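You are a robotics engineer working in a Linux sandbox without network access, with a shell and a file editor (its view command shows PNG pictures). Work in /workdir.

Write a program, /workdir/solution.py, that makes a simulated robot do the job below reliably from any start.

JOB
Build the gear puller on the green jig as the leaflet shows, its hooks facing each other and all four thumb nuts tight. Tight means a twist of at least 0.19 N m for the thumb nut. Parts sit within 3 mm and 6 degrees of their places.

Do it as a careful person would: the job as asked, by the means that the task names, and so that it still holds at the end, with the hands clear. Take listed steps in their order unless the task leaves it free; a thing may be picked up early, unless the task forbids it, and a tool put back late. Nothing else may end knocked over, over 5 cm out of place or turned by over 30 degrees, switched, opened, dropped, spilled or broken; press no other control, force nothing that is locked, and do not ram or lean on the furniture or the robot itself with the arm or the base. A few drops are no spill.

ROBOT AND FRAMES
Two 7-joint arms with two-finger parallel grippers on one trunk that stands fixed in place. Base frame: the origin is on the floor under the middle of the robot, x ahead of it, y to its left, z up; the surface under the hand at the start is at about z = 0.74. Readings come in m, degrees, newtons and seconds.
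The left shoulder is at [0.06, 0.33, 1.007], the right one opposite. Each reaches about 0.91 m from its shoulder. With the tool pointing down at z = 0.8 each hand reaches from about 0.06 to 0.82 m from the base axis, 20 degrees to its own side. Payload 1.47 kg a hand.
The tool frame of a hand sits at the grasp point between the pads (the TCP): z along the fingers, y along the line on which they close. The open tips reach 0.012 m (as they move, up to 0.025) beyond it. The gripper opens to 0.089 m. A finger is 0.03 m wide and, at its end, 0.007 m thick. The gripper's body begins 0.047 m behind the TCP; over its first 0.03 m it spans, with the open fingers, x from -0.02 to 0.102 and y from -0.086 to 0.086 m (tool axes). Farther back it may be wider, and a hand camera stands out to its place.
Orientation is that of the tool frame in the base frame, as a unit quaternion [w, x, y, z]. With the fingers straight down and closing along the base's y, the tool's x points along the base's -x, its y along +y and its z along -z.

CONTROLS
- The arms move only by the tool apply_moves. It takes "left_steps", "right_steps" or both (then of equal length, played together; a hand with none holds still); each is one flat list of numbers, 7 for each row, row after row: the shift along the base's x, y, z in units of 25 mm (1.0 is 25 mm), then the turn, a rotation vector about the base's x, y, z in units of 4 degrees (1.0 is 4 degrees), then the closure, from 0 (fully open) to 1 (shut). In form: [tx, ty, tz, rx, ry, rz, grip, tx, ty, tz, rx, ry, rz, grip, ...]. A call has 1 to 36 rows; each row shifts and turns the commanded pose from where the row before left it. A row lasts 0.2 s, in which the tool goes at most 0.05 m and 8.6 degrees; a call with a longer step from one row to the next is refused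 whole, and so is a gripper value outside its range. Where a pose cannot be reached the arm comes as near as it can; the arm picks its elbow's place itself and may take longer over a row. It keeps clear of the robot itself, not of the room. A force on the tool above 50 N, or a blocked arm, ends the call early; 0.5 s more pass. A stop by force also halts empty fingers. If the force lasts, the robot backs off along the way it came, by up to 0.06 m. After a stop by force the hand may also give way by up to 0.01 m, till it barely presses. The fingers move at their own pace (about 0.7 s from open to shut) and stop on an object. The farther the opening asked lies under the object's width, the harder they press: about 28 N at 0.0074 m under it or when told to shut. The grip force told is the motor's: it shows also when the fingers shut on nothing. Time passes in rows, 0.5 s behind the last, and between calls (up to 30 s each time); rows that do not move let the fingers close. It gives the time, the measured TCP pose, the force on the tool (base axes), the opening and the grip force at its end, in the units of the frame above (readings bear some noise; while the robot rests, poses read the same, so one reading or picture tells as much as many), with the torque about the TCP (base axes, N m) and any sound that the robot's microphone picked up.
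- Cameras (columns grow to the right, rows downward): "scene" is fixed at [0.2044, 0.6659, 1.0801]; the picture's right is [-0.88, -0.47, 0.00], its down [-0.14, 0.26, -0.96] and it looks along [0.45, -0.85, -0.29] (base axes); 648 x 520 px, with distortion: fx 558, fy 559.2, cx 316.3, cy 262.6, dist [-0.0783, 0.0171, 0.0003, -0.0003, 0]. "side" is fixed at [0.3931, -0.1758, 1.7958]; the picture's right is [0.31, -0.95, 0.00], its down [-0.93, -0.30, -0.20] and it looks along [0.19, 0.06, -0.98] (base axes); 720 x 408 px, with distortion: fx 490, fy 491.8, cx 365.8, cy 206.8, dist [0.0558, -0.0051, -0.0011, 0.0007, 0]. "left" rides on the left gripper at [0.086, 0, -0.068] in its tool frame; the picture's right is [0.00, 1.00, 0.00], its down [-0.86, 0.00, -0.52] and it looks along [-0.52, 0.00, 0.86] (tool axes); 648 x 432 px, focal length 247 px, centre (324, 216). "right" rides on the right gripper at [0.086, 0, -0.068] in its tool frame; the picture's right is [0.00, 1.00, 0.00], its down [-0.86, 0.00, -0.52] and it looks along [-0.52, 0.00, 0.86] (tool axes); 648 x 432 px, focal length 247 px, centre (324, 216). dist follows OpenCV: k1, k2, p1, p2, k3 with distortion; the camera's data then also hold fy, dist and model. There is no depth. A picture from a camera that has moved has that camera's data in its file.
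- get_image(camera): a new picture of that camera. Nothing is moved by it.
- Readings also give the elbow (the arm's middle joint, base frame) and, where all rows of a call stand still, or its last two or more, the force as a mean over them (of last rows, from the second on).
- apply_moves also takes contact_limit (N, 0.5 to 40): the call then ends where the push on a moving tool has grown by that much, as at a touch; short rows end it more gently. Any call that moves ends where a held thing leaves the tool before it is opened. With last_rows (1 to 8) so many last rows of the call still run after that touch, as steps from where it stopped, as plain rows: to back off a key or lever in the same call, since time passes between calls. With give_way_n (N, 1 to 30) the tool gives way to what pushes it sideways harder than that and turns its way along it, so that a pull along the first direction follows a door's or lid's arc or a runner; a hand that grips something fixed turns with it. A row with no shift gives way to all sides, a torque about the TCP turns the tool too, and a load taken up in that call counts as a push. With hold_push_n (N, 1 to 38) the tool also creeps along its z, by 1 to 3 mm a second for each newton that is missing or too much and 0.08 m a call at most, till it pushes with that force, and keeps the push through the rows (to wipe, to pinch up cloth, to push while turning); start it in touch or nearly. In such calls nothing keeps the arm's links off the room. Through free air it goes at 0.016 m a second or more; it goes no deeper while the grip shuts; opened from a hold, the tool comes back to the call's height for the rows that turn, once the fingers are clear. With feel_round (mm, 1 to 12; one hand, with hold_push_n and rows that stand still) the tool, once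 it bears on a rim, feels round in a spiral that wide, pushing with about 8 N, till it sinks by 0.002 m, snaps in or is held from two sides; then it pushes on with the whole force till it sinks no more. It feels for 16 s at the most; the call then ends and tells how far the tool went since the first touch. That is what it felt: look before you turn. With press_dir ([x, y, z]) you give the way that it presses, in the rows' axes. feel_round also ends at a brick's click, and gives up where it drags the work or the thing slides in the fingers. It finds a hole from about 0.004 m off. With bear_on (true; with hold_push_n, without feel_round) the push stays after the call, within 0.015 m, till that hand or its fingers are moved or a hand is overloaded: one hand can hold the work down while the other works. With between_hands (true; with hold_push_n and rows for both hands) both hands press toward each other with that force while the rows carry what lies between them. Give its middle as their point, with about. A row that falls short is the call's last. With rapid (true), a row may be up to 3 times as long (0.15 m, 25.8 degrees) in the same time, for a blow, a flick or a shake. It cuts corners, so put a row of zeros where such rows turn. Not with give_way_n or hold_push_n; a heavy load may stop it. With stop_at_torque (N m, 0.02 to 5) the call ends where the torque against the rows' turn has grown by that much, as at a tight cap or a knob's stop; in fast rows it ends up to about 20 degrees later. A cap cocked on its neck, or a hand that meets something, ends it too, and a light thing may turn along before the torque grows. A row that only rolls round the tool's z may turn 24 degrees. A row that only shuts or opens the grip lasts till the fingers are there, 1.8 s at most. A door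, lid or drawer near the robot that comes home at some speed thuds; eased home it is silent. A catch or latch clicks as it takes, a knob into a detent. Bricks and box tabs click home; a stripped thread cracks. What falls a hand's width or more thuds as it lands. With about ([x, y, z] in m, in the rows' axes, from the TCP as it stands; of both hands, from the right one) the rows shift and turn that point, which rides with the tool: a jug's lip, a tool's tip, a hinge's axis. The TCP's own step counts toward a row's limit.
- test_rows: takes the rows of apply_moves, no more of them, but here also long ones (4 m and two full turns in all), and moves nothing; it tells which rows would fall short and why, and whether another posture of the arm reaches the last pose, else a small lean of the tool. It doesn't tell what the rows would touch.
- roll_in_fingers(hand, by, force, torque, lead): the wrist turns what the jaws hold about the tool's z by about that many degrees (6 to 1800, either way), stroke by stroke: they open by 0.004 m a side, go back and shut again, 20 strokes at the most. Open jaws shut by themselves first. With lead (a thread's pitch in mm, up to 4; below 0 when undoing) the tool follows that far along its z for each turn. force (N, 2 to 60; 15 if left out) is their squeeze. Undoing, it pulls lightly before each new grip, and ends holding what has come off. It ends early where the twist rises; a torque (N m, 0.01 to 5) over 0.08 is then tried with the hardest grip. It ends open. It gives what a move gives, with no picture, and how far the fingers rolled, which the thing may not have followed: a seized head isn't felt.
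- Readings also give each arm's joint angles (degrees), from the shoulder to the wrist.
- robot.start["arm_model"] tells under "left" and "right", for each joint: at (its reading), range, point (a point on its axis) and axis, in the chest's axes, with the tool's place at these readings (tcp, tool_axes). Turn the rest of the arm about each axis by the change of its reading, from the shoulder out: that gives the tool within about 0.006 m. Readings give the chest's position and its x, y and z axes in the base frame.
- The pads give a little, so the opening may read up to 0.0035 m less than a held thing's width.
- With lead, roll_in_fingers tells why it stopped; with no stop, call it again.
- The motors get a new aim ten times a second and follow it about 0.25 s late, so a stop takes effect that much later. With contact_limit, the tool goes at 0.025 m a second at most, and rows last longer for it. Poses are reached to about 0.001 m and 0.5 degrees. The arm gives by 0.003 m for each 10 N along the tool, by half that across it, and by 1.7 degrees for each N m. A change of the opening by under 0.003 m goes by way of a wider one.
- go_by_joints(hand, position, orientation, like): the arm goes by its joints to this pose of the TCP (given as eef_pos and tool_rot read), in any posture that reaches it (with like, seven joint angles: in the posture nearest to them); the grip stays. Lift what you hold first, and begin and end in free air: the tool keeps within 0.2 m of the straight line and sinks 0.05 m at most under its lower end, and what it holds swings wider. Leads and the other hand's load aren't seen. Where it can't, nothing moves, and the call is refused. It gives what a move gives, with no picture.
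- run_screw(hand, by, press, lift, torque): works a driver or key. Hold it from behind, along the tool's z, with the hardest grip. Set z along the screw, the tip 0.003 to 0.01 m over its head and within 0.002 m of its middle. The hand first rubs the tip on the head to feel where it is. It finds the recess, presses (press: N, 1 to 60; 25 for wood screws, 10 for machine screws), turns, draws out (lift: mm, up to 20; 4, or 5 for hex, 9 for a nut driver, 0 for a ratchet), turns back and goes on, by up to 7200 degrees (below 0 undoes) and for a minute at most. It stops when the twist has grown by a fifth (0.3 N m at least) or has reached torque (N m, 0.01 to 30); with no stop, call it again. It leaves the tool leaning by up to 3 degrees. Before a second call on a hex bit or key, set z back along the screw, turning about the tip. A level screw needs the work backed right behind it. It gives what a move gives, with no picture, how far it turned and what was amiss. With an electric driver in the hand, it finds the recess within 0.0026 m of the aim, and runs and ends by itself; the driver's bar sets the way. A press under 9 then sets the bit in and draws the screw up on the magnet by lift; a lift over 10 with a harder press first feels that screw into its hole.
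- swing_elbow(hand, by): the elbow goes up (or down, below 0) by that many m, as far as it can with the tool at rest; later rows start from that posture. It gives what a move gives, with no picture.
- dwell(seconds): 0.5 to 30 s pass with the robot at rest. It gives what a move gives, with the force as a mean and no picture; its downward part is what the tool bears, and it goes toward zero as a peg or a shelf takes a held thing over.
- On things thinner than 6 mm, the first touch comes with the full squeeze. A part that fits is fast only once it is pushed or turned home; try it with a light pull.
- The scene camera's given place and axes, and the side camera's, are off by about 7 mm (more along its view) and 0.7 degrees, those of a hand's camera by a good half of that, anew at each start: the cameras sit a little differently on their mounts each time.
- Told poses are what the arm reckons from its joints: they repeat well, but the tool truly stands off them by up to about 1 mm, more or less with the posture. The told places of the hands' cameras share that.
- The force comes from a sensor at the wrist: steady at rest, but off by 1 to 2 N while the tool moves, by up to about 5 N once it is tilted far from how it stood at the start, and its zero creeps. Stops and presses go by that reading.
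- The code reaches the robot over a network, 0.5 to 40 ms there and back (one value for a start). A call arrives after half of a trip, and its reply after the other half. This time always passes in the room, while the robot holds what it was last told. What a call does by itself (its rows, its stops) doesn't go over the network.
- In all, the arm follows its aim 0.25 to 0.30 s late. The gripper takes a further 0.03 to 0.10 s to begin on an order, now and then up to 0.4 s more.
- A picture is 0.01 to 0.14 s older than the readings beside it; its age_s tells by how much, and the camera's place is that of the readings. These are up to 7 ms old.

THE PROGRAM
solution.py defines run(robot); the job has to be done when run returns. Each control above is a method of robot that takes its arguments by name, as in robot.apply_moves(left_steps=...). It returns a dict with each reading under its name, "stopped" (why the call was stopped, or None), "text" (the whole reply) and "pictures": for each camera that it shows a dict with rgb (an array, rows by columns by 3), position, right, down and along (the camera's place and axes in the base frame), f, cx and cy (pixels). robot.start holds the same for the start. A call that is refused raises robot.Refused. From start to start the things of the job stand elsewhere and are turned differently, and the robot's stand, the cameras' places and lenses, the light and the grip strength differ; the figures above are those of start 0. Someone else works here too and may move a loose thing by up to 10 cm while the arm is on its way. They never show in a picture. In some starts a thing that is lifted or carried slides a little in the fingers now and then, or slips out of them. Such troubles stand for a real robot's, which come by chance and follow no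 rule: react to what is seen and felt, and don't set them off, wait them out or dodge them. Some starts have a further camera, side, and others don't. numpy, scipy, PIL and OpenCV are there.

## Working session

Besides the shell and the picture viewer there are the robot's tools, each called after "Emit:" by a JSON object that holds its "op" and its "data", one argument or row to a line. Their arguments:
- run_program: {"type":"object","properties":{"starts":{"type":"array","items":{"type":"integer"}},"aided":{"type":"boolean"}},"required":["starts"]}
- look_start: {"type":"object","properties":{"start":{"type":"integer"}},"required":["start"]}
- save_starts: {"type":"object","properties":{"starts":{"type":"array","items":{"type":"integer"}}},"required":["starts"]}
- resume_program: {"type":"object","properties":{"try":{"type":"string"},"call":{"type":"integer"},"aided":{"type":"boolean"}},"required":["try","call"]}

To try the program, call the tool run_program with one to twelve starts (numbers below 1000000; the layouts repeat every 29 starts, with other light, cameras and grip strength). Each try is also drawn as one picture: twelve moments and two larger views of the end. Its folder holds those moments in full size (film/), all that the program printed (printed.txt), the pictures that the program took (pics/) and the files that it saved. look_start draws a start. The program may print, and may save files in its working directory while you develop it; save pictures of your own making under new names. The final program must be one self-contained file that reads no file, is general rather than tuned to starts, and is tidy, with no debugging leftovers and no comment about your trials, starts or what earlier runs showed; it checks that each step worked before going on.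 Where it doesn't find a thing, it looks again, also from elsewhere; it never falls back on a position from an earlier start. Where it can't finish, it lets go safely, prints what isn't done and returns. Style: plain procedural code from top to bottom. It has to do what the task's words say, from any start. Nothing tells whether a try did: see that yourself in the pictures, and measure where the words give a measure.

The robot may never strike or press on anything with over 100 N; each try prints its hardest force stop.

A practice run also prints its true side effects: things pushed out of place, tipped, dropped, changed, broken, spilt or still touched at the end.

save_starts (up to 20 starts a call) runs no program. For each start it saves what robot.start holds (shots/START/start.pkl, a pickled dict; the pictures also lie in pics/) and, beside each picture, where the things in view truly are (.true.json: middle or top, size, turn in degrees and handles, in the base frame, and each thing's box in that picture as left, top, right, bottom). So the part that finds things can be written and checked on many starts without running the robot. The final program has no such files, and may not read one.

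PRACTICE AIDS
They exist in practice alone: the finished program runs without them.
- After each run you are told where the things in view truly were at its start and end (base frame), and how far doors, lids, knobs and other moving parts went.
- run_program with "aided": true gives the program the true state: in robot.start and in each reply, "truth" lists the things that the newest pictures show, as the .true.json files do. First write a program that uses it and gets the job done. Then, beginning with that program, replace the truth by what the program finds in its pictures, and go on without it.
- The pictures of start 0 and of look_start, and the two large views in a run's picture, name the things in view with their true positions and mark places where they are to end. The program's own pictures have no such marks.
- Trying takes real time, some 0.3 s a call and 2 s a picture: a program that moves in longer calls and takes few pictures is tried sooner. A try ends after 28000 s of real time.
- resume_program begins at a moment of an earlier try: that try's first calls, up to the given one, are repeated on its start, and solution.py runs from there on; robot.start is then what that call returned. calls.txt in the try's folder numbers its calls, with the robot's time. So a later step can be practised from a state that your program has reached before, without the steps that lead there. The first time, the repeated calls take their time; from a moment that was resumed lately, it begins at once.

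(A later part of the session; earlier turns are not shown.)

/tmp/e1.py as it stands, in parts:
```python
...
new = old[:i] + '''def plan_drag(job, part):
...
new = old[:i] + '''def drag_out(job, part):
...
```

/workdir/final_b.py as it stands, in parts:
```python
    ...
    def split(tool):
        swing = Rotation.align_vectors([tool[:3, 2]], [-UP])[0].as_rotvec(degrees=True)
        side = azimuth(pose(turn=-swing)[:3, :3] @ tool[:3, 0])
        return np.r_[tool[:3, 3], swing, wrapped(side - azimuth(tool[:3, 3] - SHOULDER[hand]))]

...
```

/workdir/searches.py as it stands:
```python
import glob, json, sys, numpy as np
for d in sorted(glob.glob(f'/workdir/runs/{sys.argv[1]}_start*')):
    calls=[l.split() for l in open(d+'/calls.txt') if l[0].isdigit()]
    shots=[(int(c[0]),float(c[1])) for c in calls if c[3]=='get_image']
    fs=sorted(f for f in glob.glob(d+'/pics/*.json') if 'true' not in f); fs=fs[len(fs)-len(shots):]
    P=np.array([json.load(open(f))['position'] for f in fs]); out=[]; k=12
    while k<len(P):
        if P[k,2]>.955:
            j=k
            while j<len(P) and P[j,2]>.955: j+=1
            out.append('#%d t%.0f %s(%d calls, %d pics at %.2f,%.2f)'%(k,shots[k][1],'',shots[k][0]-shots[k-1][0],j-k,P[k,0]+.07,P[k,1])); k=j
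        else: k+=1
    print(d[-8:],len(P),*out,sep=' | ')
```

Emit:
{"op": "run_program", "data": {
  "starts": [160,161,162,163,164,165,166,167,168,169,170,171]
}}

```text
start 160: the program ran to its end; ended at 1155 s after 643 calls; force stops 0; side effects: none; picture: runs/033_start160/film.png
truly, at the start (base frame, m): puller bolt middle [0.493, 0.147, 0.76], turned -84.0 degrees; puller bolt middle [0.48, 0.199, 0.76], turned -79.0 degrees; puller bolt middle [0.703, -0.039, 0.76], turned 9.0 degrees; puller bolt middle [0.742, -0.065, 0.76], turned -127.0 degrees; link strap middle [0.596, 0.349, 0.757], turned -91.0 degrees; link strap middle [0.648, 0.346, 0.757], turned -95.0 degrees; link strap middle [0.7, 0.343, 0.757], turned -90.0 degrees; link strap middle [0.752, 0.341, 0.757], turned -93.0 degrees; red puller yoke middle [0.729, 0.19, 0.748], turned 166.0 degrees; puller leg middle [0.638, -0.151, 0.748], turned 110.0 degrees; puller leg middle [0.752, 0.074, 0.748], turned 77.0 degrees; thumb nut middle [0.567, -0.078, 0.748], turned 109.0 degrees; thumb nut middle [0.823, -0.219, 0.748], turned 147.0 degrees; thumb nut middle [0.438, -0.128, 0.748], turned -161.0 degrees; thumb nut middle [0.448, 0.023, 0.748], turned 179.0 degrees; strap rest middle [0.674, 0.345, 0.747], turned -3.0 degrees
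truly, at the end (base frame, m): puller bolt middle [0.64, 0.067, 0.767], turned -98.0 degrees; puller bolt middle [0.64, 0.003, 0.767], turned -99.0 degrees; puller bolt middle [0.59, 0.091, 0.767], turned 21.0 degrees; puller bolt middle [0.59, -0.021, 0.767], turned -100.0 degrees; link strap middle [0.615, -0.009, 0.754], turned -155.0 degrees; link strap middle [0.615, 0.079, 0.754], turned 154.0 degrees; link strap middle [0.615, -0.009, 0.774], turned -155.0 degrees; link strap middle [0.615, 0.078, 0.774], turned 154.0 degrees; red puller yoke middle [0.639, 0.035, 0.764], turned -90.0 degrees; puller leg middle [0.546, 0.086, 0.764], turned 91.0 degrees; puller leg middle [0.546, -0.017, 0.764], turned -89.0 degrees; thumb nut middle [0.64, 0.003, 0.784], turned 122.0 degrees; thumb nut middle [0.59, -0.021, 0.784], turned 143.0 degrees; thumb nut middle [0.59, 0.091, 0.784], turned -178.0 degrees; thumb nut middle [0.64, 0.067, 0.784], turned 165.0 degrees; plumb bob middle [0.492, -0.557, 0.749], turned -86.0 degrees

start 161: the program ran to its end; ended at 1322 s after 713 calls; force stops 0; side effects: none; picture: runs/033_start161/film.png
truly, at the start (base frame, m): puller bolt middle [0.502, -0.028, 0.76], turned 55.0 degrees; puller bolt middle [0.61, -0.011, 0.76], turned 125.0 degrees; puller bolt middle [0.438, 0.095, 0.76], turned -178.0 degrees; puller bolt middle [0.511, 0.423, 0.76], turned -143.0 degrees; link strap middle [0.573, 0.42, 0.757], turned -99.0 degrees; link strap middle [0.624, 0.41, 0.757], turned -103.0 degrees; link strap middle [0.675, 0.4, 0.757], turned -98.0 degrees; link strap middle [0.726, 0.389, 0.757], turned -101.0 degrees; red puller yoke middle [0.646, 0.254, 0.748], turned -113.0 degrees; puller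 leg middle [0.718, 0.059, 0.748], turned 80.0 degrees; puller leg middle [0.422, -0.003, 0.748], turned -71.0 degrees; thumb nut middle [0.742, -0.092, 0.748], turned 57.0 degrees; thumb nut middle [0.718, -0.184, 0.748], turned -70.0 degrees; thumb nut middle [0.57, -0.261, 0.748], turned 27.0 degrees; thumb nut middle [0.607, -0.195, 0.748], turned 36.0 degrees
truly, at the end (base frame, m): puller bolt middle [0.64, 0.053, 0.767], turned 82.0 degrees; puller bolt middle [0.64, 0.117, 0.767], turned 142.0 degrees; puller bolt middle [0.59, 0.141, 0.767], turned -159.0 degrees; puller bolt middle [0.59, 0.029, 0.767], turned 138.0 degrees; link strap middle [0.615, 0.041, 0.754], turned -155.0 degrees; link strap middle [0.615, 0.129, 0.754], turned 154.0 degrees; link strap middle [0.616, 0.041, 0.774], turned -155.0 degrees; link strap middle [0.615, 0.129, 0.774], turned 154.0 degrees; red puller yoke middle [0.639, 0.085, 0.764], turned -90.0 degrees; puller leg middle [0.547, 0.136, 0.764], turned 91.0 degrees; puller leg middle [0.547, 0.033, 0.764], turned -88.0 degrees; thumb nut middle [0.59, 0.029, 0.784], turned 51.0 degrees; thumb nut middle [0.64, 0.053, 0.784], turned -85.0 degrees; thumb nut middle [0.59, 0.141, 0.784], turned 22.0 degrees; thumb nut middle [0.64, 0.117, 0.784], turned 17.0 degrees; plumb bob middle [0.492, -0.507, 0.749], turned -86.0 degrees

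start 162: the program ran to its end; ended at 1081 s after 597 calls; force stops 0; side effects: none; picture: runs/033_start162/film.png
truly, at the start (base frame, m): puller bolt middle [0.797, 0.345, 0.76], turned -16.0 degrees; puller bolt middle [0.718, -0.098, 0.76], turned -142.0 degrees; puller bolt middle [0.748, 0.042, 0.76], turned 4.0 degrees; puller bolt middle [0.562, 0.292, 0.76], turned -17.0 degrees; link strap middle [0.621, 0.267, 0.757], turned -86.0 degrees; link strap middle [0.673, 0.269, 0.757], turned -90.0 degrees; link strap middle [0.725, 0.27, 0.757], turned -85.0 degrees; link strap middle [0.777, 0.272, 0.757], turned -88.0 degrees; red puller yoke middle [0.735, 0.152, 0.748], turned -73.0 degrees; puller leg middle [0.798, -0.132, 0.748], turned 91.0 degrees; puller leg middle [0.756, -0.225, 0.748], turned -159.0 degrees; thumb nut middle [0.675, -0.203, 0.748], turned 178.0 degrees; thumb nut middle [0.467, -0.078, 0.748], turned -133.0 degrees; thumb nut middle [0.698, -0.367, 0.748], turned 159.0 degrees; thumb nut middle [0.55, -0.256, 0.748], turned 63.0 degrees; brass ferrule middle [0.618, 0.395, 0.747], turned -90.0 degrees
truly, at the end (base frame, m): puller bolt middle [0.69, -0.047, 0.767], turned -38.0 degrees; puller bolt middle [0.64, 0.041, 0.767], turned -159.0 degrees; puller bolt middle [0.64, -0.071, 0.767], turned -41.0 degrees; puller bolt middle [0.69, 0.017, 0.767], turned -38.0 degrees; link strap middle [0.665, 0.029, 0.754], turned -26.0 degrees; link strap middle [0.666, 0.029, 0.774], turned -26.0 degrees; link strap middle [0.664, -0.059, 0.754], turned 26.0 degrees; link strap middle [0.666, -0.059, 0.774], turned 25.0 degrees; red puller yoke middle [0.689, -0.015, 0.764], turned -90.0 degrees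; puller leg middle [0.597, 0.036, 0.764], turned 91.0 degrees; puller leg middle [0.597, -0.067, 0.764], turned -88.0 degrees; thumb nut middle [0.69, -0.047, 0.784], turned 164.0 degrees; thumb nut middle [0.69, 0.017, 0.784], turned -147.0 degrees; thumb nut middle [0.64, 0.041, 0.784], turned 154.0 degrees; thumb nut middle [0.64, -0.071, 0.784], turned 38.0 degrees; plumb bob middle [0.542, -0.607, 0.749], turned -86.0 degrees

start 163: the program ran to its end; ended at 1264 s after 709 calls; force stops 0; side effects: none; picture: runs/033_start163/film.png
truly, at the start (base frame, m): puller bolt middle [0.832, 0.156, 0.76], turned -43.0 degrees; puller bolt middle [0.409, -0.168, 0.76], turned 110.0 degrees; puller bolt middle [0.797, -0.158, 0.76], turned 92.0 degrees; puller bolt middle [0.443, 0.015, 0.76], turned -103.0 degrees; link strap middle [0.544, 0.139, 0.757], turned -58.0 degrees; link strap middle [0.589, 0.165, 0.757], turned -62.0 degrees; link strap middle [0.634, 0.191, 0.757], turned -57.0 degrees; link strap middle [0.679, 0.217, 0.757], turned -60.0 degrees; red puller yoke middle [0.707, 0.016, 0.748], turned -67.0 degrees; puller leg middle [0.686, -0.277, 0.748], turned 75.0 degrees; puller leg middle [0.542, -0.403, 0.748], turned 87.0 degrees; thumb nut middle [0.455, -0.059, 0.748], turned -110.0 degrees; thumb nut middle [0.414, -0.107, 0.748], turned -147.0 degrees; thumb nut middle [0.779, -0.272, 0.748], turned 97.0 degrees; thumb nut middle [0.707, -0.347, 0.748], turned 151.0 degrees; strap rest middle [0.611, 0.178, 0.747], turned 30.0 degrees
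truly, at the end (base frame, m): puller bolt middle [0.59, -0.171, 0.767], turned -161.0 degrees; puller bolt middle [0.64, -0.147, 0.767], turned 82.0 degrees; puller bolt middle [0.59, -0.059, 0.767], turned 21.0 degrees; puller bolt middle [0.64, -0.083, 0.767], turned -98.0 degrees; link strap middle [0.615, -0.07, 0.754], turned -25.0 degrees; link strap middle [0.615, -0.071, 0.774], turned -26.0 degrees; link strap middle [0.615, -0.159, 0.754], turned -155.0 degrees; link strap middle [0.615, -0.158, 0.774], turned 25.0 degrees; red puller yoke middle [0.639, -0.115, 0.764], turned -90.0 degrees; puller leg middle [0.547, -0.064, 0.764], turned 89.0 degrees; puller leg middle [0.547, -0.167, 0.764], turned -88.0 degrees; thumb nut middle [0.59, -0.059, 0.784], turned -139.0 degrees; thumb nut middle [0.64, -0.147, 0.784], turned 170.0 degrees; thumb nut middle [0.59, -0.171, 0.784], turned 3.0 degrees; thumb nut middle [0.64, -0.083, 0.784], turned 152.0 degrees; brass ferrule middle [0.54, 0.35, 0.747], turned -90.0 degrees

start 164: the program ran to its end; ended at 923 s after 529 calls; force stops 0; side effects: none; picture: runs/033_start164/film.png
truly, at the start (base frame, m): puller bolt middle [0.499, -0.151, 0.76], turned 66.0 degrees; puller bolt middle [0.728, -0.098, 0.76], turned -62.0 degrees; puller bolt middle [0.481, 0.118, 0.76], turned 57.0 degrees; puller bolt middle [0.696, -0.018, 0.76], turned 132.0 degrees; link strap middle [0.544, 0.232, 0.757], turned -86.0 degrees; link strap middle [0.596, 0.234, 0.757], turned -90.0 degrees; link strap middle [0.648, 0.236, 0.757], turned -85.0 degrees; link strap middle [0.7, 0.238, 0.757], turned -88.0 degrees; red puller yoke middle [0.706, 0.078, 0.748], turned -89.0 degrees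; puller leg middle [0.616, -0.121, 0.748], turned 94.0 degrees; puller leg middle [0.831, -0.253, 0.748], turned -49.0 degrees; thumb nut middle [0.728, -0.137, 0.748], turned -91.0 degrees; thumb nut middle [0.694, -0.212, 0.748], turned -36.0 degrees; thumb nut middle [0.633, 0.15, 0.748], turned 4.0 degrees; thumb nut middle [0.6, -0.186, 0.748], turned -114.0 degrees; strap rest middle [0.623, 0.235, 0.747], turned 2.0 degrees
truly, at the end (base frame, m): puller bolt middle [0.59, 0.041, 0.767], turned 82.0 degrees; puller bolt middle [0.59, -0.071, 0.767], turned -101.0 degrees; puller bolt middle [0.64, 0.017, 0.767], turned 22.0 degrees; puller bolt middle [0.64, -0.047, 0.767], turned 142.0 degrees; link strap middle [0.615, 0.029, 0.754], turned -26.0 degrees; link strap middle [0.615, 0.028, 0.774], turned -26.0 degrees; link strap middle [0.615, -0.059, 0.754], turned 25.0 degrees; link strap middle [0.615, -0.06, 0.774], turned 25.0 degrees; red puller yoke middle [0.639, -0.015, 0.764], turned -89.0 degrees; puller leg middle [0.547, 0.036, 0.764], turned 90.0 degrees; puller leg middle [0.548, -0.067, 0.764], turned -89.0 degrees; thumb nut middle [0.59, -0.071, 0.784], turned -94.0 degrees; thumb nut middle [0.59, 0.041, 0.784], turned -44.0 degrees; thumb nut middle [0.64, 0.017, 0.784], turned -38.0 degrees; thumb nut middle [0.64, -0.047, 0.784], turned -124.0 degrees; plumb bob middle [0.492, -0.607, 0.749], turned -86.0 degrees

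start 165: the program ran to its end; ended at 851 s after 469 calls; force stops 0; side effects: none; picture: runs/033_start165/film.png
truly, at the start (base frame, m): puller bolt middle [0.755, 0.319, 0.76], turned 75.0 degrees; puller bolt middle [0.655, 0.205, 0.76], turned -151.0 degrees; puller bolt middle [0.424, -0.058, 0.76], turned -88.0 degrees; puller bolt middle [0.405, 0.191, 0.76], turned -81.0 degrees; link strap middle [0.462, 0.347, 0.757], turned -113.0 degrees; link strap middle [0.51, 0.325, 0.757], turned -117.0 degrees; link strap middle [0.557, 0.303, 0.757], turned -112.0 degrees; link strap middle [0.604, 0.281, 0.757], turned -115.0 degrees; red puller yoke middle [0.74, 0.188, 0.748], turned 177.0 degrees; puller leg middle [0.698, -0.083, 0.748], turned 92.0 degrees; puller leg middle [0.665, -0.259, 0.748], turned -95.0 degrees; thumb nut middle [0.491, -0.175, 0.748], turned 118.0 degrees; thumb nut middle [0.748, -0.174, 0.748], turned -164.0 degrees; thumb nut middle [0.471, 0.109, 0.748], turned 107.0 degrees; thumb nut middle [0.711, 0.029, 0.748], turned 3.0 degrees; strap rest middle [0.533, 0.314, 0.747], turned -25.0 degrees
truly, at the end (base frame, m): puller bolt middle [0.59, 0.091, 0.767], turned 21.0 degrees; puller bolt middle [0.64, 0.003, 0.767], turned -158.0 degrees; puller bolt middle [0.59, -0.021, 0.767], turned -99.0 degrees; puller bolt middle [0.64, 0.067, 0.767], turned -98.0 degrees; link strap middle [0.615, -0.009, 0.754], turned -155.0 degrees; link strap middle [0.615, 0.078, 0.754], turned 154.0 degrees; link strap middle [0.615, -0.009, 0.774], turned -155.0 degrees; link strap middle [0.615, 0.079, 0.774], turned 154.0 degrees; red puller yoke middle [0.639, 0.035, 0.764], turned -90.0 degrees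; puller leg middle [0.546, 0.086, 0.764], turned 91.0 degrees; puller leg middle [0.546, -0.017, 0.764], turned -89.0 degrees; thumb nut middle [0.64, 0.003, 0.784], turned 106.0 degrees; thumb nut middle [0.59, 0.091, 0.784], turned 135.0 degrees; thumb nut middle [0.59, -0.021, 0.784], turned 47.0 degrees; thumb nut middle [0.64, 0.067, 0.784], turned -13.0 degrees; plumb bob middle [0.492, -0.557, 0.749], turned -86.0 degrees

start 166: the program ran to its end; ended at 1055 s after 592 calls; force stops 0; side effects: none; picture: runs/033_start166/film.png
truly, at the start (base frame, m): puller bolt middle [0.769, 0.078, 0.76], turned -63.0 degrees; puller bolt middle [0.401, 0.155, 0.76], turned -80.0 degrees; puller bolt middle [0.592, 0.09, 0.76], turned 90.0 degrees; puller bolt middle [0.566, 0.198, 0.76], turned 57.0 degrees; link strap middle [0.627, 0.242, 0.757], turned -90.0 degrees; link strap middle [0.679, 0.24, 0.757], turned -94.0 degrees; link strap middle [0.731, 0.238, 0.757], turned -89.0 degrees; link strap middle [0.783, 0.236, 0.757], turned -92.0 degrees; red puller yoke middle [0.742, -0.048, 0.748], turned -34.0 degrees; puller leg middle [0.665, -0.211, 0.748], turned 126.0 degrees; puller leg middle [0.797, -0.285, 0.748], turned 180.0 degrees; thumb nut middle [0.607, -0.284, 0.748], turned 161.0 degrees; thumb nut middle [0.577, -0.166, 0.748], turned -75.0 degrees; thumb nut middle [0.402, -0.003, 0.748], turned 158.0 degrees; thumb nut middle [0.56, -0.118, 0.748], turned 3.0 degrees; brass ferrule middle [0.568, 0.395, 0.747], turned -90.0 degrees
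truly, at the end (base frame, m): puller bolt middle [0.59, -0.071, 0.767], turned -101.0 degrees; puller bolt middle [0.64, -0.047, 0.767], turned -98.0 degrees; puller bolt middle [0.64, 0.017, 0.767], turned 82.0 degrees; puller bolt middle [0.59, 0.041, 0.767], turned 21.0 degrees; link strap middle [0.615, -0.058, 0.754], turned 25.0 degrees; link strap middle [0.614, 0.029, 0.774], turned -26.0 degrees; link strap middle [0.615, 0.029, 0.754], turned -26.0 degrees; link strap middle [0.615, -0.059, 0.774], turned 26.0 degrees; red puller yoke middle [0.639, -0.015, 0.764], turned -90.0 degrees; puller leg middle [0.547, 0.037, 0.764], turned 90.0 degrees; puller leg middle [0.547, -0.067, 0.764], turned -88.0 degrees; thumb nut middle [0.64, -0.047, 0.784], turned 163.0 degrees; thumb nut middle [0.64, 0.017, 0.784], turned -90.0 degrees; thumb nut middle [0.59, 0.041, 0.784], turned 108.0 degrees; thumb nut middle [0.59, -0.071, 0.784], turned -93.0 degrees; plumb bob middle [0.492, -0.607, 0.749], turned -86.0 degrees

start 167: the program ran to its end; ended at 1069 s after 581 calls; force stops 0; side effects: none; picture: runs/033_start167/film.png
truly, at the start (base frame, m): puller bolt middle [0.669, -0.023, 0.76], turned -53.0 degrees; puller bolt middle [0.589, 0.073, 0.76], turned 168.0 degrees; puller bolt middle [0.588, 0.116, 0.76], turned -65.0 degrees; puller bolt middle [0.598, 0.04, 0.76], turned 118.0 degrees; link strap middle [0.454, 0.195, 0.757], turned -69.0 degrees; link strap middle [0.503, 0.212, 0.757], turned -73.0 degrees; link strap middle [0.552, 0.229, 0.757], turned -68.0 degrees; link strap middle [0.601, 0.246, 0.757], turned -71.0 degrees; red puller yoke middle [0.338, 0.044, 0.748], turned -156.0 degrees; puller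 leg middle [0.596, -0.224, 0.748], turned 93.0 degrees; puller leg middle [0.667, -0.432, 0.748], turned 104.0 degrees; thumb nut middle [0.457, -0.107, 0.748], turned -40.0 degrees; thumb nut middle [0.736, -0.19, 0.748], turned -21.0 degrees; thumb nut middle [0.545, 0.115, 0.748], turned 92.0 degrees; thumb nut middle [0.493, -0.33, 0.748], turned 171.0 degrees; strap rest middle [0.527, 0.221, 0.747], turned 19.0 degrees
truly, at the end (base frame, m): puller bolt middle [0.59, -0.009, 0.767], turned -39.0 degrees; puller bolt middle [0.64, -0.033, 0.767], turned 142.0 degrees; puller bolt middle [0.64, -0.097, 0.767], turned -98.0 degrees; puller bolt middle [0.59, -0.121, 0.767], turned 79.0 degrees; link strap middle [0.615, -0.021, 0.754], turned -26.0 degrees; link strap middle [0.616, -0.021, 0.774], turned -26.0 degrees; link strap middle [0.615, -0.108, 0.754], turned 25.0 degrees; link strap middle [0.615, -0.108, 0.774], turned 25.0 degrees; red puller yoke middle [0.639, -0.065, 0.764], turned -89.0 degrees; puller leg middle [0.547, -0.014, 0.764], turned 90.0 degrees; puller leg middle [0.547, -0.117, 0.764], turned -89.0 degrees; thumb nut middle [0.59, -0.009, 0.784], turned -71.0 degrees; thumb nut middle [0.59, -0.121, 0.784], turned -102.0 degrees; thumb nut middle [0.64, -0.033, 0.784], turned 62.0 degrees; thumb nut middle [0.64, -0.097, 0.784], turned 158.0 degrees; plumb bob middle [0.492, -0.657, 0.749], turned -86.0 degrees

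start 168: the program ran to its end; ended at 840 s after 490 calls; force stops 0; side effects: none; picture: runs/033_start168/film.png
truly, at the start (base frame, m): puller bolt middle [0.879, 0.291, 0.76], turned -82.0 degrees; puller bolt middle [0.428, 0.052, 0.76], turned 150.0 degrees; puller bolt middle [0.707, 0.031, 0.76], turned -67.0 degrees; puller bolt middle [0.605, 0.183, 0.76], turned -48.0 degrees; link strap middle [0.432, 0.268, 0.757], turned -92.0 degrees; link strap middle [0.484, 0.265, 0.757], turned -96.0 degrees; link strap middle [0.536, 0.261, 0.757], turned -91.0 degrees; link strap middle [0.588, 0.258, 0.757], turned -94.0 degrees; red puller yoke middle [0.691, 0.229, 0.748], turned 8.0 degrees; puller leg middle [0.656, -0.06, 0.748], turned 76.0 degrees; puller leg middle [0.687, -0.158, 0.748], turned 8.0 degrees; thumb nut middle [0.567, -0.152, 0.748], turned 137.0 degrees; thumb nut middle [0.46, 0.004, 0.748], turned -146.0 degrees; thumb nut middle [0.507, -0.06, 0.748], turned 16.0 degrees; thumb nut middle [0.553, -0.066, 0.748], turned -105.0 degrees; strap rest middle [0.51, 0.263, 0.747], turned -4.0 degrees
truly, at the end (base frame, m): puller bolt middle [0.59, 0.029, 0.767], turned -159.0 degrees; puller bolt middle [0.64, 0.117, 0.767], turned 142.0 degrees; puller bolt middle [0.59, 0.141, 0.767], turned -99.0 degrees; puller bolt middle [0.64, 0.053, 0.767], turned -38.0 degrees; link strap middle [0.615, 0.129, 0.754], turned -26.0 degrees; link strap middle [0.615, 0.041, 0.774], turned 26.0 degrees; link strap middle [0.616, 0.041, 0.754], turned 26.0 degrees; link strap middle [0.616, 0.129, 0.774], turned -26.0 degrees; red puller yoke middle [0.639, 0.085, 0.764], turned -90.0 degrees; puller leg middle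 [0.547, 0.136, 0.764], turned 90.0 degrees; puller leg middle [0.546, 0.033, 0.764], turned -88.0 degrees; thumb nut middle [0.59, 0.029, 0.784], turned 119.0 degrees; thumb nut middle [0.59, 0.141, 0.784], turned 162.0 degrees; thumb nut middle [0.64, 0.117, 0.784], turned 21.0 degrees; thumb nut middle [0.64, 0.053, 0.784], turned -115.0 degrees; plumb bob middle [0.492, -0.507, 0.749], turned -86.0 degrees

start 169: the program ran to its end; ended at 1197 s after 653 calls; force stops 0; side effects: none; picture: runs/033_start169/film.png
truly, at the start (base frame, m): puller bolt middle [0.603, 0.138, 0.76], turned -16.0 degrees; puller bolt middle [0.442, -0.098, 0.76], turned -14.0 degrees; puller bolt middle [0.376, -0.141, 0.76], turned -81.0 degrees; puller bolt middle [0.561, 0.152, 0.76], turned -143.0 degrees; link strap middle [0.504, 0.228, 0.757], turned -80.0 degrees; link strap middle [0.556, 0.235, 0.757], turned -84.0 degrees; link strap middle [0.607, 0.242, 0.757], turned -79.0 degrees; link strap middle [0.659, 0.249, 0.757], turned -82.0 degrees; red puller yoke middle [0.686, 0.085, 0.748], turned 5.0 degrees; puller leg middle [0.689, -0.271, 0.748], turned 130.0 degrees; puller leg middle [0.749, -0.148, 0.748], turned 164.0 degrees; thumb nut middle [0.461, -0.27, 0.748], turned 151.0 degrees; thumb nut middle [0.753, -0.043, 0.748], turned 178.0 degrees; thumb nut middle [0.537, -0.244, 0.748], turned 148.0 degrees; thumb nut middle [0.588, -0.2, 0.748], turned 10.0 degrees; strap rest middle [0.582, 0.238, 0.747], turned 8.0 degrees
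truly, at the end (base frame, m): puller bolt middle [0.64, -0.033, 0.767], turned -38.0 degrees; puller bolt middle [0.59, -0.121, 0.767], turned -42.0 degrees; puller bolt middle [0.59, -0.009, 0.767], turned -99.0 degrees; link strap middle [0.615, -0.02, 0.754], turned -25.0 degrees; link strap middle [0.615, -0.021, 0.774], turned -26.0 degrees; link strap middle [0.615, -0.109, 0.754], turned 26.0 degrees; link strap middle [0.616, -0.108, 0.774], turned 25.0 degrees; red puller yoke middle [0.639, -0.064, 0.764], turned -90.0 degrees; puller leg middle [0.546, -0.014, 0.764], turned 91.0 degrees; puller leg middle [0.547, -0.117, 0.764], turned -88.0 degrees; thumb nut middle [0.59, -0.009, 0.784], turned 134.0 degrees; thumb nut middle [0.59, -0.121, 0.784], turned 158.0 degrees; thumb nut middle [0.64, -0.097, 0.784], turned 113.0 degrees; thumb nut middle [0.64, -0.033, 0.784], turned -3.0 degrees; brass ferrule middle [0.54, 0.4, 0.747], turned -90.0 degrees; brass ferrule middle [0.596, 0.4, 0.747], turned -90.0 degrees

start 170: the program ran to its end; ended at 1675 s after 848 calls; force stops 0; side effects: none; picture: runs/033_start170/film.png
truly, at the start (base frame, m): puller bolt middle [0.729, 0.27, 0.76], turned -57.0 degrees; puller bolt middle [0.516, 0.033, 0.76], turned 106.0 degrees; puller bolt middle [0.77, -0.021, 0.76], turned -147.0 degrees; puller bolt middle [0.679, 0.28, 0.76], turned -142.0 degrees; link strap middle [0.638, 0.197, 0.757], turned -84.0 degrees; link strap middle [0.69, 0.2, 0.757], turned -88.0 degrees; link strap middle [0.742, 0.204, 0.757], turned -83.0 degrees; link strap middle [0.794, 0.208, 0.757], turned -86.0 degrees; red puller yoke middle [0.794, 0.075, 0.748], turned -80.0 degrees; puller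 leg middle [0.754, -0.252, 0.748], turned 113.0 degrees; puller leg middle [0.63, -0.426, 0.748], turned -37.0 degrees; thumb nut middle [0.783, -0.067, 0.748], turned 121.0 degrees; thumb nut middle [0.609, -0.202, 0.748], turned 35.0 degrees; thumb nut middle [0.526, -0.218, 0.748], turned -146.0 degrees; thumb nut middle [0.558, -0.299, 0.748], turned -119.0 degrees
truly, at the end (base frame, m): puller bolt middle [0.74, -0.033, 0.767], turned -98.0 degrees; puller bolt middle [0.74, -0.097, 0.767], turned 82.0 degrees; puller bolt middle [0.69, -0.009, 0.767], turned -159.0 degrees; puller bolt middle [0.69, -0.121, 0.767], turned -161.0 degrees; link strap middle [0.714, -0.021, 0.754], turned 154.0 degrees; link strap middle [0.715, -0.021, 0.774], turned 154.0 degrees; link strap middle [0.715, -0.109, 0.754], turned -155.0 degrees; link strap middle [0.716, -0.109, 0.774], turned -154.0 degrees; red puller yoke middle [0.739, -0.065, 0.764], turned -89.0 degrees; puller leg middle [0.647, -0.014, 0.764], turned 90.0 degrees; puller leg middle [0.647, -0.117, 0.764], turned -88.0 degrees; thumb nut middle [0.69, -0.009, 0.784], turned 103.0 degrees; thumb nut middle [0.74, -0.097, 0.784], turned 3.0 degrees; thumb nut middle [0.74, -0.033, 0.784], turned -158.0 degrees; thumb nut middle [0.69, -0.121, 0.784], turned -140.0 degrees; brass ferrule middle [0.64, 0.4, 0.747], turned -90.0 degrees

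start 171: the program ran to its end; ended at 1924 s after 1261 calls; force stops 0; side effects: none; picture: runs/033_start171/film.png
truly, at the start (base frame, m): puller bolt middle [0.704, 0.161, 0.76], turned -85.0 degrees; puller bolt middle [0.467, -0.064, 0.76], turned -174.0 degrees; puller bolt middle [0.772, 0.026, 0.76], turned -126.0 degrees; puller bolt middle [0.556, -0.263, 0.76], turned 140.0 degrees; link strap middle [0.502, 0.22, 0.757], turned -110.0 degrees; link strap middle [0.55, 0.2, 0.757], turned -114.0 degrees; link strap middle [0.599, 0.181, 0.757], turned -109.0 degrees; link strap middle [0.647, 0.162, 0.757], turned -112.0 degrees; red puller yoke middle [0.654, 0.013, 0.748], turned -152.0 degrees; puller leg middle [0.684, -0.332, 0.748], turned 99.0 degrees; puller leg middle [0.412, -0.233, 0.748], turned -157.0 degrees; thumb nut middle [0.472, -0.124, 0.748], turned -97.0 degrees; thumb nut middle [0.755, -0.041, 0.748], turned -43.0 degrees; thumb nut middle [0.394, -0.104, 0.748], turned -71.0 degrees; thumb nut middle [0.563, -0.372, 0.748], turned -35.0 degrees; strap rest middle [0.575, 0.191, 0.747], turned -22.0 degrees
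truly, at the end (base frame, m): puller bolt middle [0.642, -0.068, 0.757], turned -24.0 degrees; puller bolt middle [0.591, -0.045, 0.757], turned -163.0 degrees; puller bolt middle [0.59, -0.171, 0.767], turned -150.0 degrees; puller bolt middle [0.64, -0.147, 0.767], turned 150.0 degrees; link strap middle [0.615, -0.159, 0.754], turned -154.0 degrees; link strap middle [0.615, -0.074, 0.761], turned 155.0 degrees; link strap middle [0.59, 0.05, 0.742], turned -156.0 degrees; link strap middle [0.615, -0.16, 0.775], turned -155.0 degrees; red puller yoke middle [0.636, -0.116, 0.768], turned -85.0 degrees; puller leg middle [0.549, -0.062, 0.768], turned 95.0 degrees; puller leg middle [0.548, -0.167, 0.764], turned -89.0 degrees; thumb nut middle [0.472, -0.124, 0.748], turned -97.0 degrees; thumb nut middle [0.755, -0.041, 0.748], turned -43.0 degrees; thumb nut middle [0.575, -0.255, 0.748], turned -70.0 degrees; thumb nut middle [0.576, 0.025, 0.75], turned -125.0 degrees; brass ferrule middle [0.54, 0.35, 0.747], turned -90.0 degrees
Not done: these parts aren't in place: nut, nut, nut, nut
```

```bash
cd /workdir; cmp solution.py final_b.py && echo "solution.py == final_b.py"; for s in $(seq 160 171); do cmp -s solution.py runs/033_start$s/solution.py || echo differs; echo "== $s: $(cat runs/033_start$s/printed.txt | tr '\n' ' ' | cut -c1-200)"; done; python3 searches.py 033; python3 - <<'E'
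import glob,os,re,json
from PIL import Image, ImageDraw
W=Image.new('RGB',(4*486,3*324))
for i,s in enumerate(range(160,172)):
    fs=sorted(glob.glob(f'runs/033_start{s}/pics/*.png'),key=lambda f:int(re.match(r'(\d+)',os.path.basename(f)).group(1)))
    im=Image.open(fs[-1]).convert('RGB').resize((486,324))
    ImageDraw.Draw(im).text((5,5),str(s),fill=(255,0,0))
    W.paste(im,((i%4)*486,(i//4)*324))
W.save('/tmp/end33.png')
E
```

```text
solution.py == final_b.py
== 160: 
== 161: 
== 162: 
== 163: 
== 164: 
== 165: 
== 166: 
== 167: 
== 168: 
== 169: 
== 170: 
== 171: Not done: these parts aren't in place: nut, nut, nut, nut 
start160 | 73 | #28 t234 (14 calls, 3 pics at 0.71,0.24) | #32 t282 (15 calls, 6 pics at 0.62,-0.01) | #39 t342 (15 calls, 3 pics at 0.57,0.03)
start161 | 63 | #15 t99 (4 calls, 3 pics at 0.57,0.09)
start162 | 65 | #21 t144 (4 calls, 3 pics at 0.63,-0.02) | #59 t902 (3 calls, 3 pics at 0.55,-0.26)
start163 | 76 | #32 t284 (13 calls, 6 pics at 0.64,-0.11) | #39 t342 (14 calls, 3 pics at 0.57,-0.12) | #57 t534 (14 calls, 3 pics at 0.62,-0.03)
start164 | 66 | #40 t339 (13 calls, 3 pics at 0.60,0.23) | #47 t405 (14 calls, 3 pics at 0.66,0.10)
start165 | 58
start166 | 59
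start167 | 63 | #21 t177 (5 calls, 3 pics at 0.57,-0.07) | #27 t214 (4 calls, 3 pics at 0.58,-0.07)
start168 | 66 | #18 t115 (4 calls, 3 pics at 0.57,0.08) | #57 t627 (4 calls, 3 pics at 0.49,0.00)
start169 | 63 | #56 t938 (4 calls, 3 pics at 0.75,-0.04)
start170 | 87 | #21 t166 (4 calls, 3 pics at 0.68,-0.06) | #32 t287 (13 calls, 3 pics at 0.74,0.20) | #38 t365 (5 calls, 3 pics at 0.64,0.10) | #42 t408 (14 calls, 3 pics at 0.58,0.14) | #64 t685 (14 calls, 3 pics at 0.71,-0.11) | #72 t763 (10 calls, 3 pics at 0.52,-0.22)
start171 | 151 | #21 t138 (3 calls, 5 pics at 0.67,-0.08) | #31 t246 (4 calls, 2 pics at 0.57,0.03) | #34 t280 (3 calls, 1 pics at 0.67,-0.03) | #37 t325 (8 calls, 3 pics at 0.57,0.03) | #45 t408 (4 calls, 3 pics at 0.57,0.03) | #57 t527 (3 calls, 7 pics at 0.57,0.03) | #70 t680 (8 calls, 6 pics at 0.62,-0.07) | #77 t753 (4 calls, 3 pics at 0.57,-0.12) | #83 t818 (4 calls, 1 pics at 0.64,-0.07) | #90 t894 (11 calls, 1 pics at 0.67,-0.11) | #94 t918 (6 calls, 5 pics at 0.58,-0.06) | #100 t980 (3 calls, 7 pics at 0.54,0.03) | #117 t1630 (3 calls, 1 pics at 0.65,-0.07) | #119 t1641 (3 calls, 3 pics at 0.60,0.05) | #123 t1669 (3 calls, 3 pics at 0.61,-0.08) | #127 t1702 (2 calls, 3 pics at 0.57,-0.27) | #135 t1764 (2 calls, 3 pics at 0.49,-0.10) | #144 t1856 (4 calls, 3 pics at 0.58,0.03)
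```

View /tmp/end33.png

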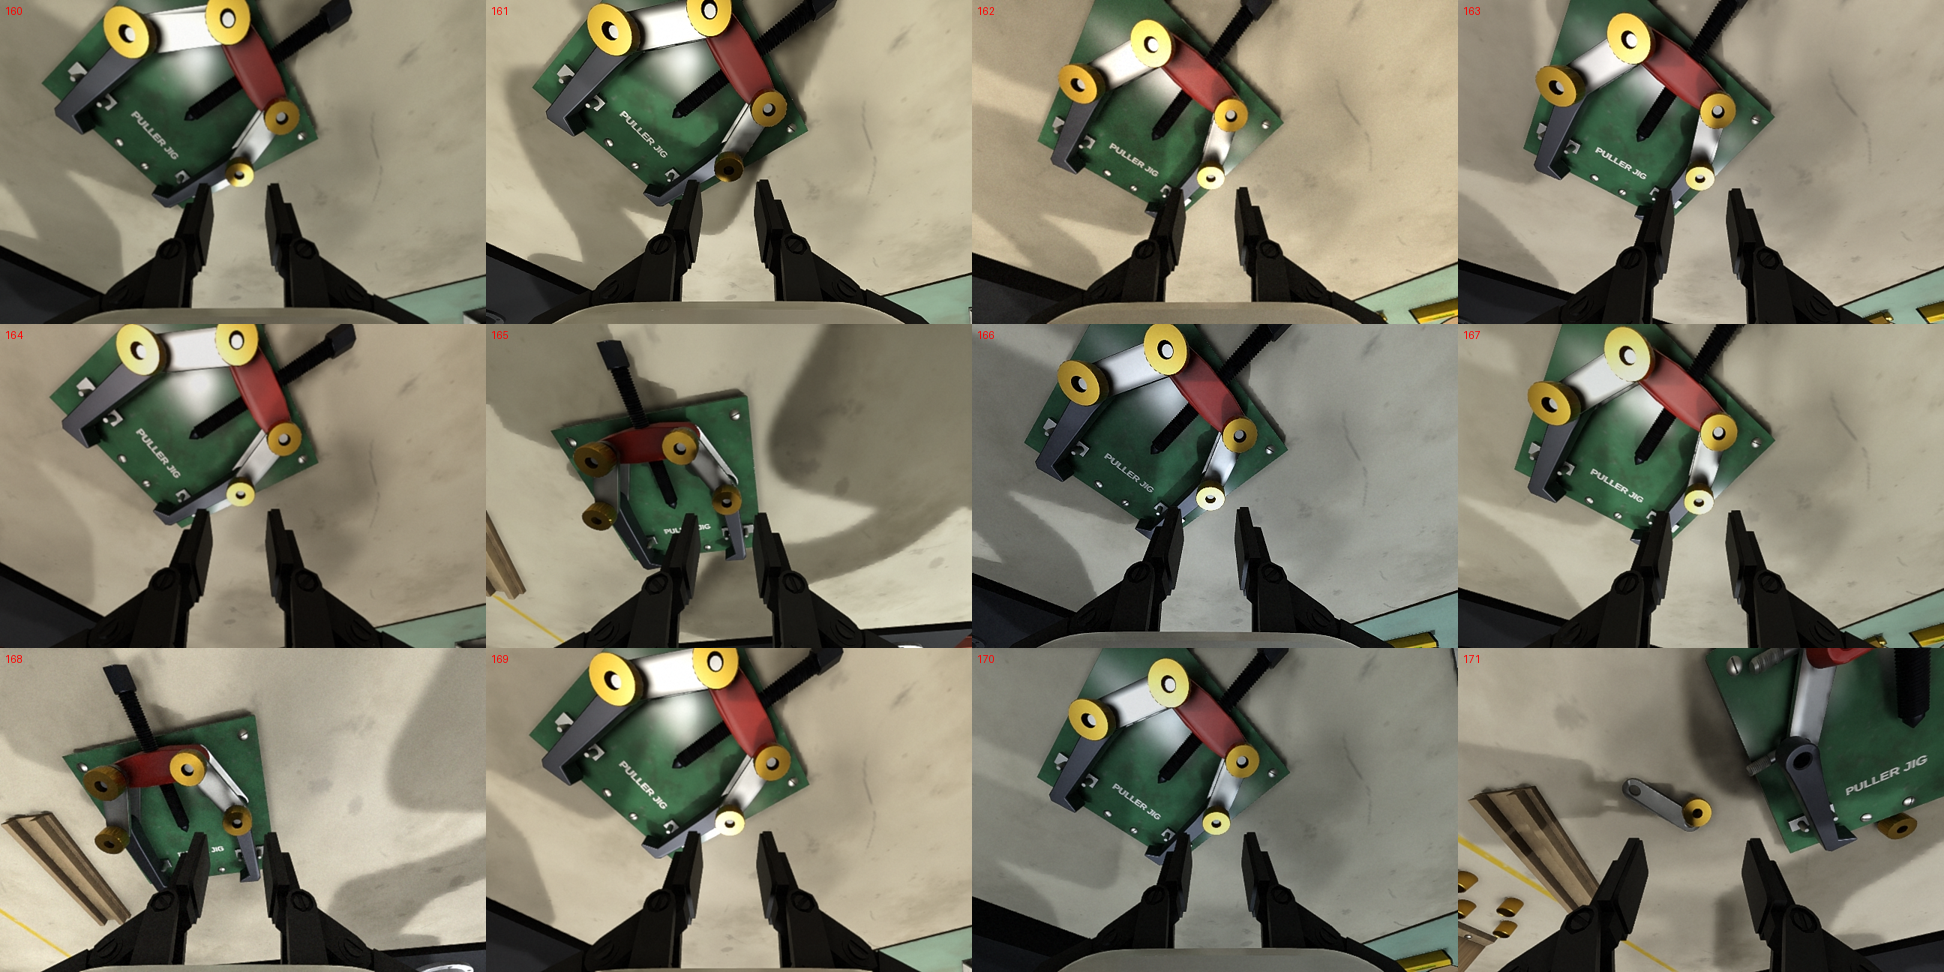

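View /workdir/runs/033_start171/film.png

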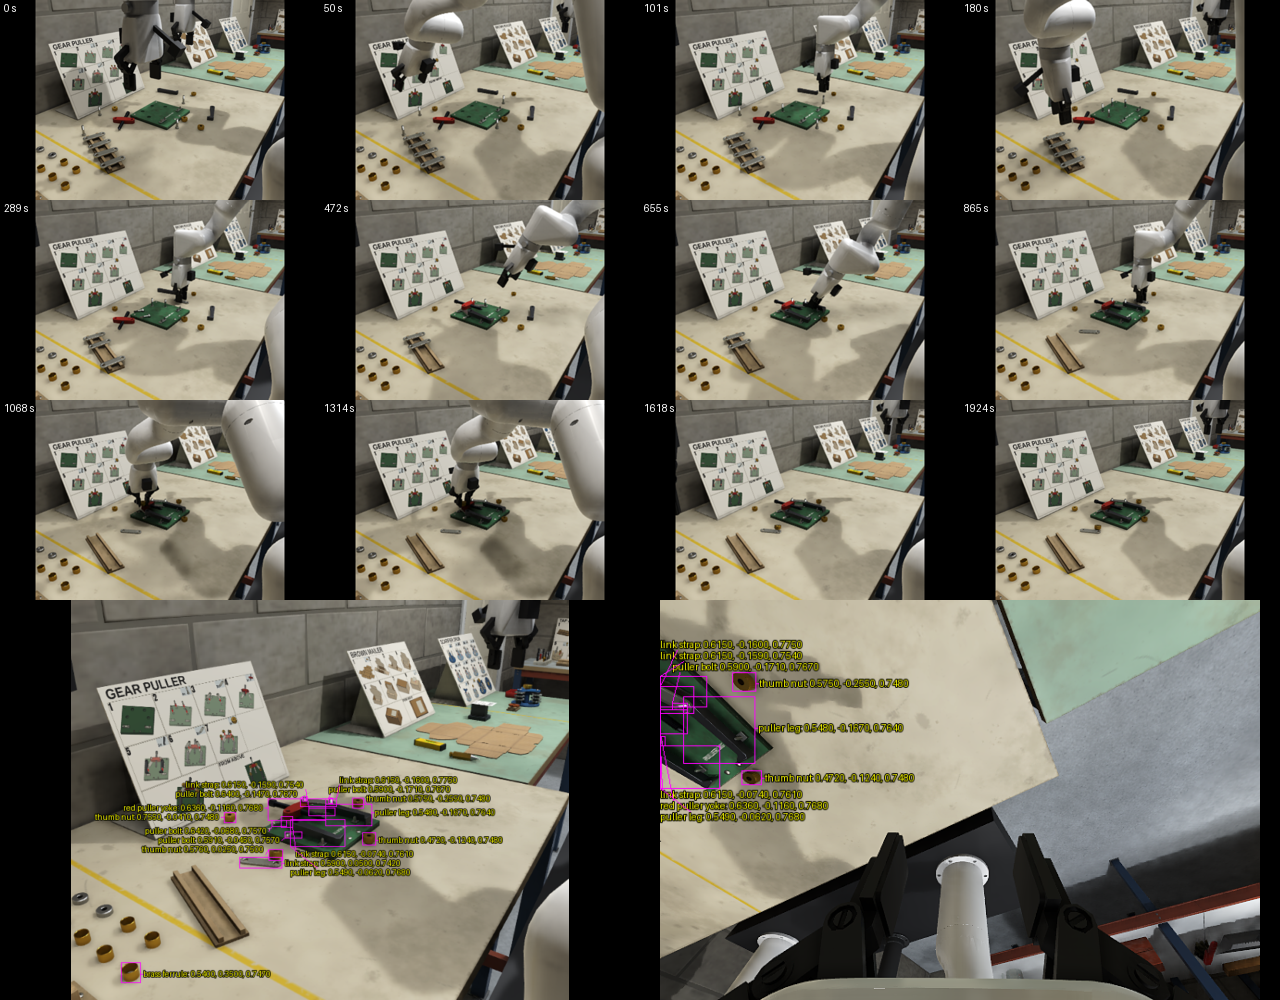

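```bash
cd /workdir && python3 - <<'E'
import glob,os,re,json
from PIL import Image, ImageDraw
fs=sorted([f for f in glob.glob('runs/033_start171/pics/*.png') if not os.path.basename(f).startswith('000')],key=lambda f:int(re.match(r'(\d+)',os.path.basename(f)).group(1)))
T=[l.split()[1] for l in open('runs/033_start171/calls.txt') if 'get_image' in l]
W=Image.new('RGB',(5*400,4*267))
for i,k in enumerate(range(20,40)):
    im=Image.open(fs[k]).convert('RGB').resize((400,267)); ImageDraw.Draw(im).text((5,5),'#%d %s t=%s'%(k,os.path.basename(fs[k]),T[k]),fill=(255,0,0)); W.paste(im,((i%5)*400,(i//5)*267))
W.save('/tmp/f171.png')
E
sed -n 1,66p src/i_seat.py
```

```text
# ---------------------------------------------------------------- seating parts on the jig

def refit_jig(job, picture, hold):
    """Fits the jig and what is seated on it anew, as this hand sees it from here."""
    jig = job["jig"]["pose"]
    things = [job["jig"]] + job["seated"]
    covers = [(SHAPES[thing["kind"]], picture["view"] @ thing["pose"]) for thing in things]
    in_hand = [picture["fingers"], (SHAPES[hold["part"]["kind"]], inverse(picture["mount"]) @ hold["held"])]

    def change(values):
        return jig @ flat(values[0], values[1], 0, values[2]) @ inverse(jig)

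    terms = [(picture, SHAPES[thing["kind"]], lambda v, at=thing["pose"]: picture["view"] @ change(v) @ at,
              in_hand + covers[:number] + covers[number + 1:]) for number, thing in enumerate(things)]
    values, _ = fit(terms, (2 * MM, 2 * MM, 0.5))
    for thing in things:
        thing["pose"] = change(values) @ thing["pose"]
    log(job, "jig", _, show(job["jig"]["pose"]), view=[(t["kind"], t["pose"]) for t in things])  #DBG


def sink(job, hold, tool, allowed):
    """Lowers a held part onto its seat, feeling round for the way in if it stops high. Gives how high it stays."""
    hand = hold["hand"]
    high = lower(job, hand, raised(tool, -0.004), 0.0015, 4) - 0.004
    log(job, "down", (tool_of(job, hand) - tool)[:3, 3] / MM)  #DBG
    if high > allowed and is_held(job, hold):
        send(job, hand, [job["aim"][hand]] * 3, hold_push_n=8, feel_round=2 if high < 0.0045 else 3, press_dir=[0, 0, -1])
        log(job, "FELT", [l for l in job["reading"]["text"].split("\n") if not l.startswith(("left_", "right_", "chest", "truth"))])  #DBG
        job["aim"][hand] = tool_of(job, hand)
        lift(job, hand, 0.002)
        high = lower(job, hand, raised(job["aim"][hand], (tool - job["aim"][hand])[2, 3] - 0.004), 0.0015, 4) - 0.004
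        log(job, "down", (tool_of(job, hand) - tool)[:3, 3] / MM)  #DBG
    return high


def is_on_seat(job, picture, part, least):
    place, found = fit_thing([picture], part["kind"], part["pose"], others=neighbours(job, part))
    log(job, "seated", part["kind"], found, show(inverse(part["pose"]) @ place), view=(part["kind"], place))  #DBG
    is_there = found > least and length(middle_of(part["kind"], place) - place_of(part)) < 3 * MM
    return is_there and not looks_reversed(picture, part["kind"], place)


def looks_seated(job, hand, part):
    """Whether a part that has been let go of is seen on its seat, from where the hand is or else from elsewhere."""
    for away in (None, (-0.04, 0), (0, 0.05 * SIDE[hand])):
        picture = take_picture(job, hand) if away is None else look_over(job, hand, [place_of(part)[:2] + away], 0.97)[0]
        if is_on_seat(job, picture, part, 0.36):
            return True
    return False


def check_jig(job):
    """Looks whether the bolts and straps are still on their seats, and searches for those that have been knocked off."""
    middle, seated = job["jig"]["pose"][:2, 3], job["seated"]
    pictures = look_near(job, middle, NEAR_SPOTS[0])
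    job["seated"] = [part for part in seated if any(is_on_seat(job, picture, part, 0.4) for picture in pictures)]
    log(job, "CHECKED JIG", len(seated), len(job["seated"]))  #DBG
    if len(job["seated"]) < len(seated):
        look_for(job, middle)


def seat_part(job, hold, step):
    """Puts a held part on its seat and lets go. Gives whether it is there; if not, it is still held or has been lost.
```

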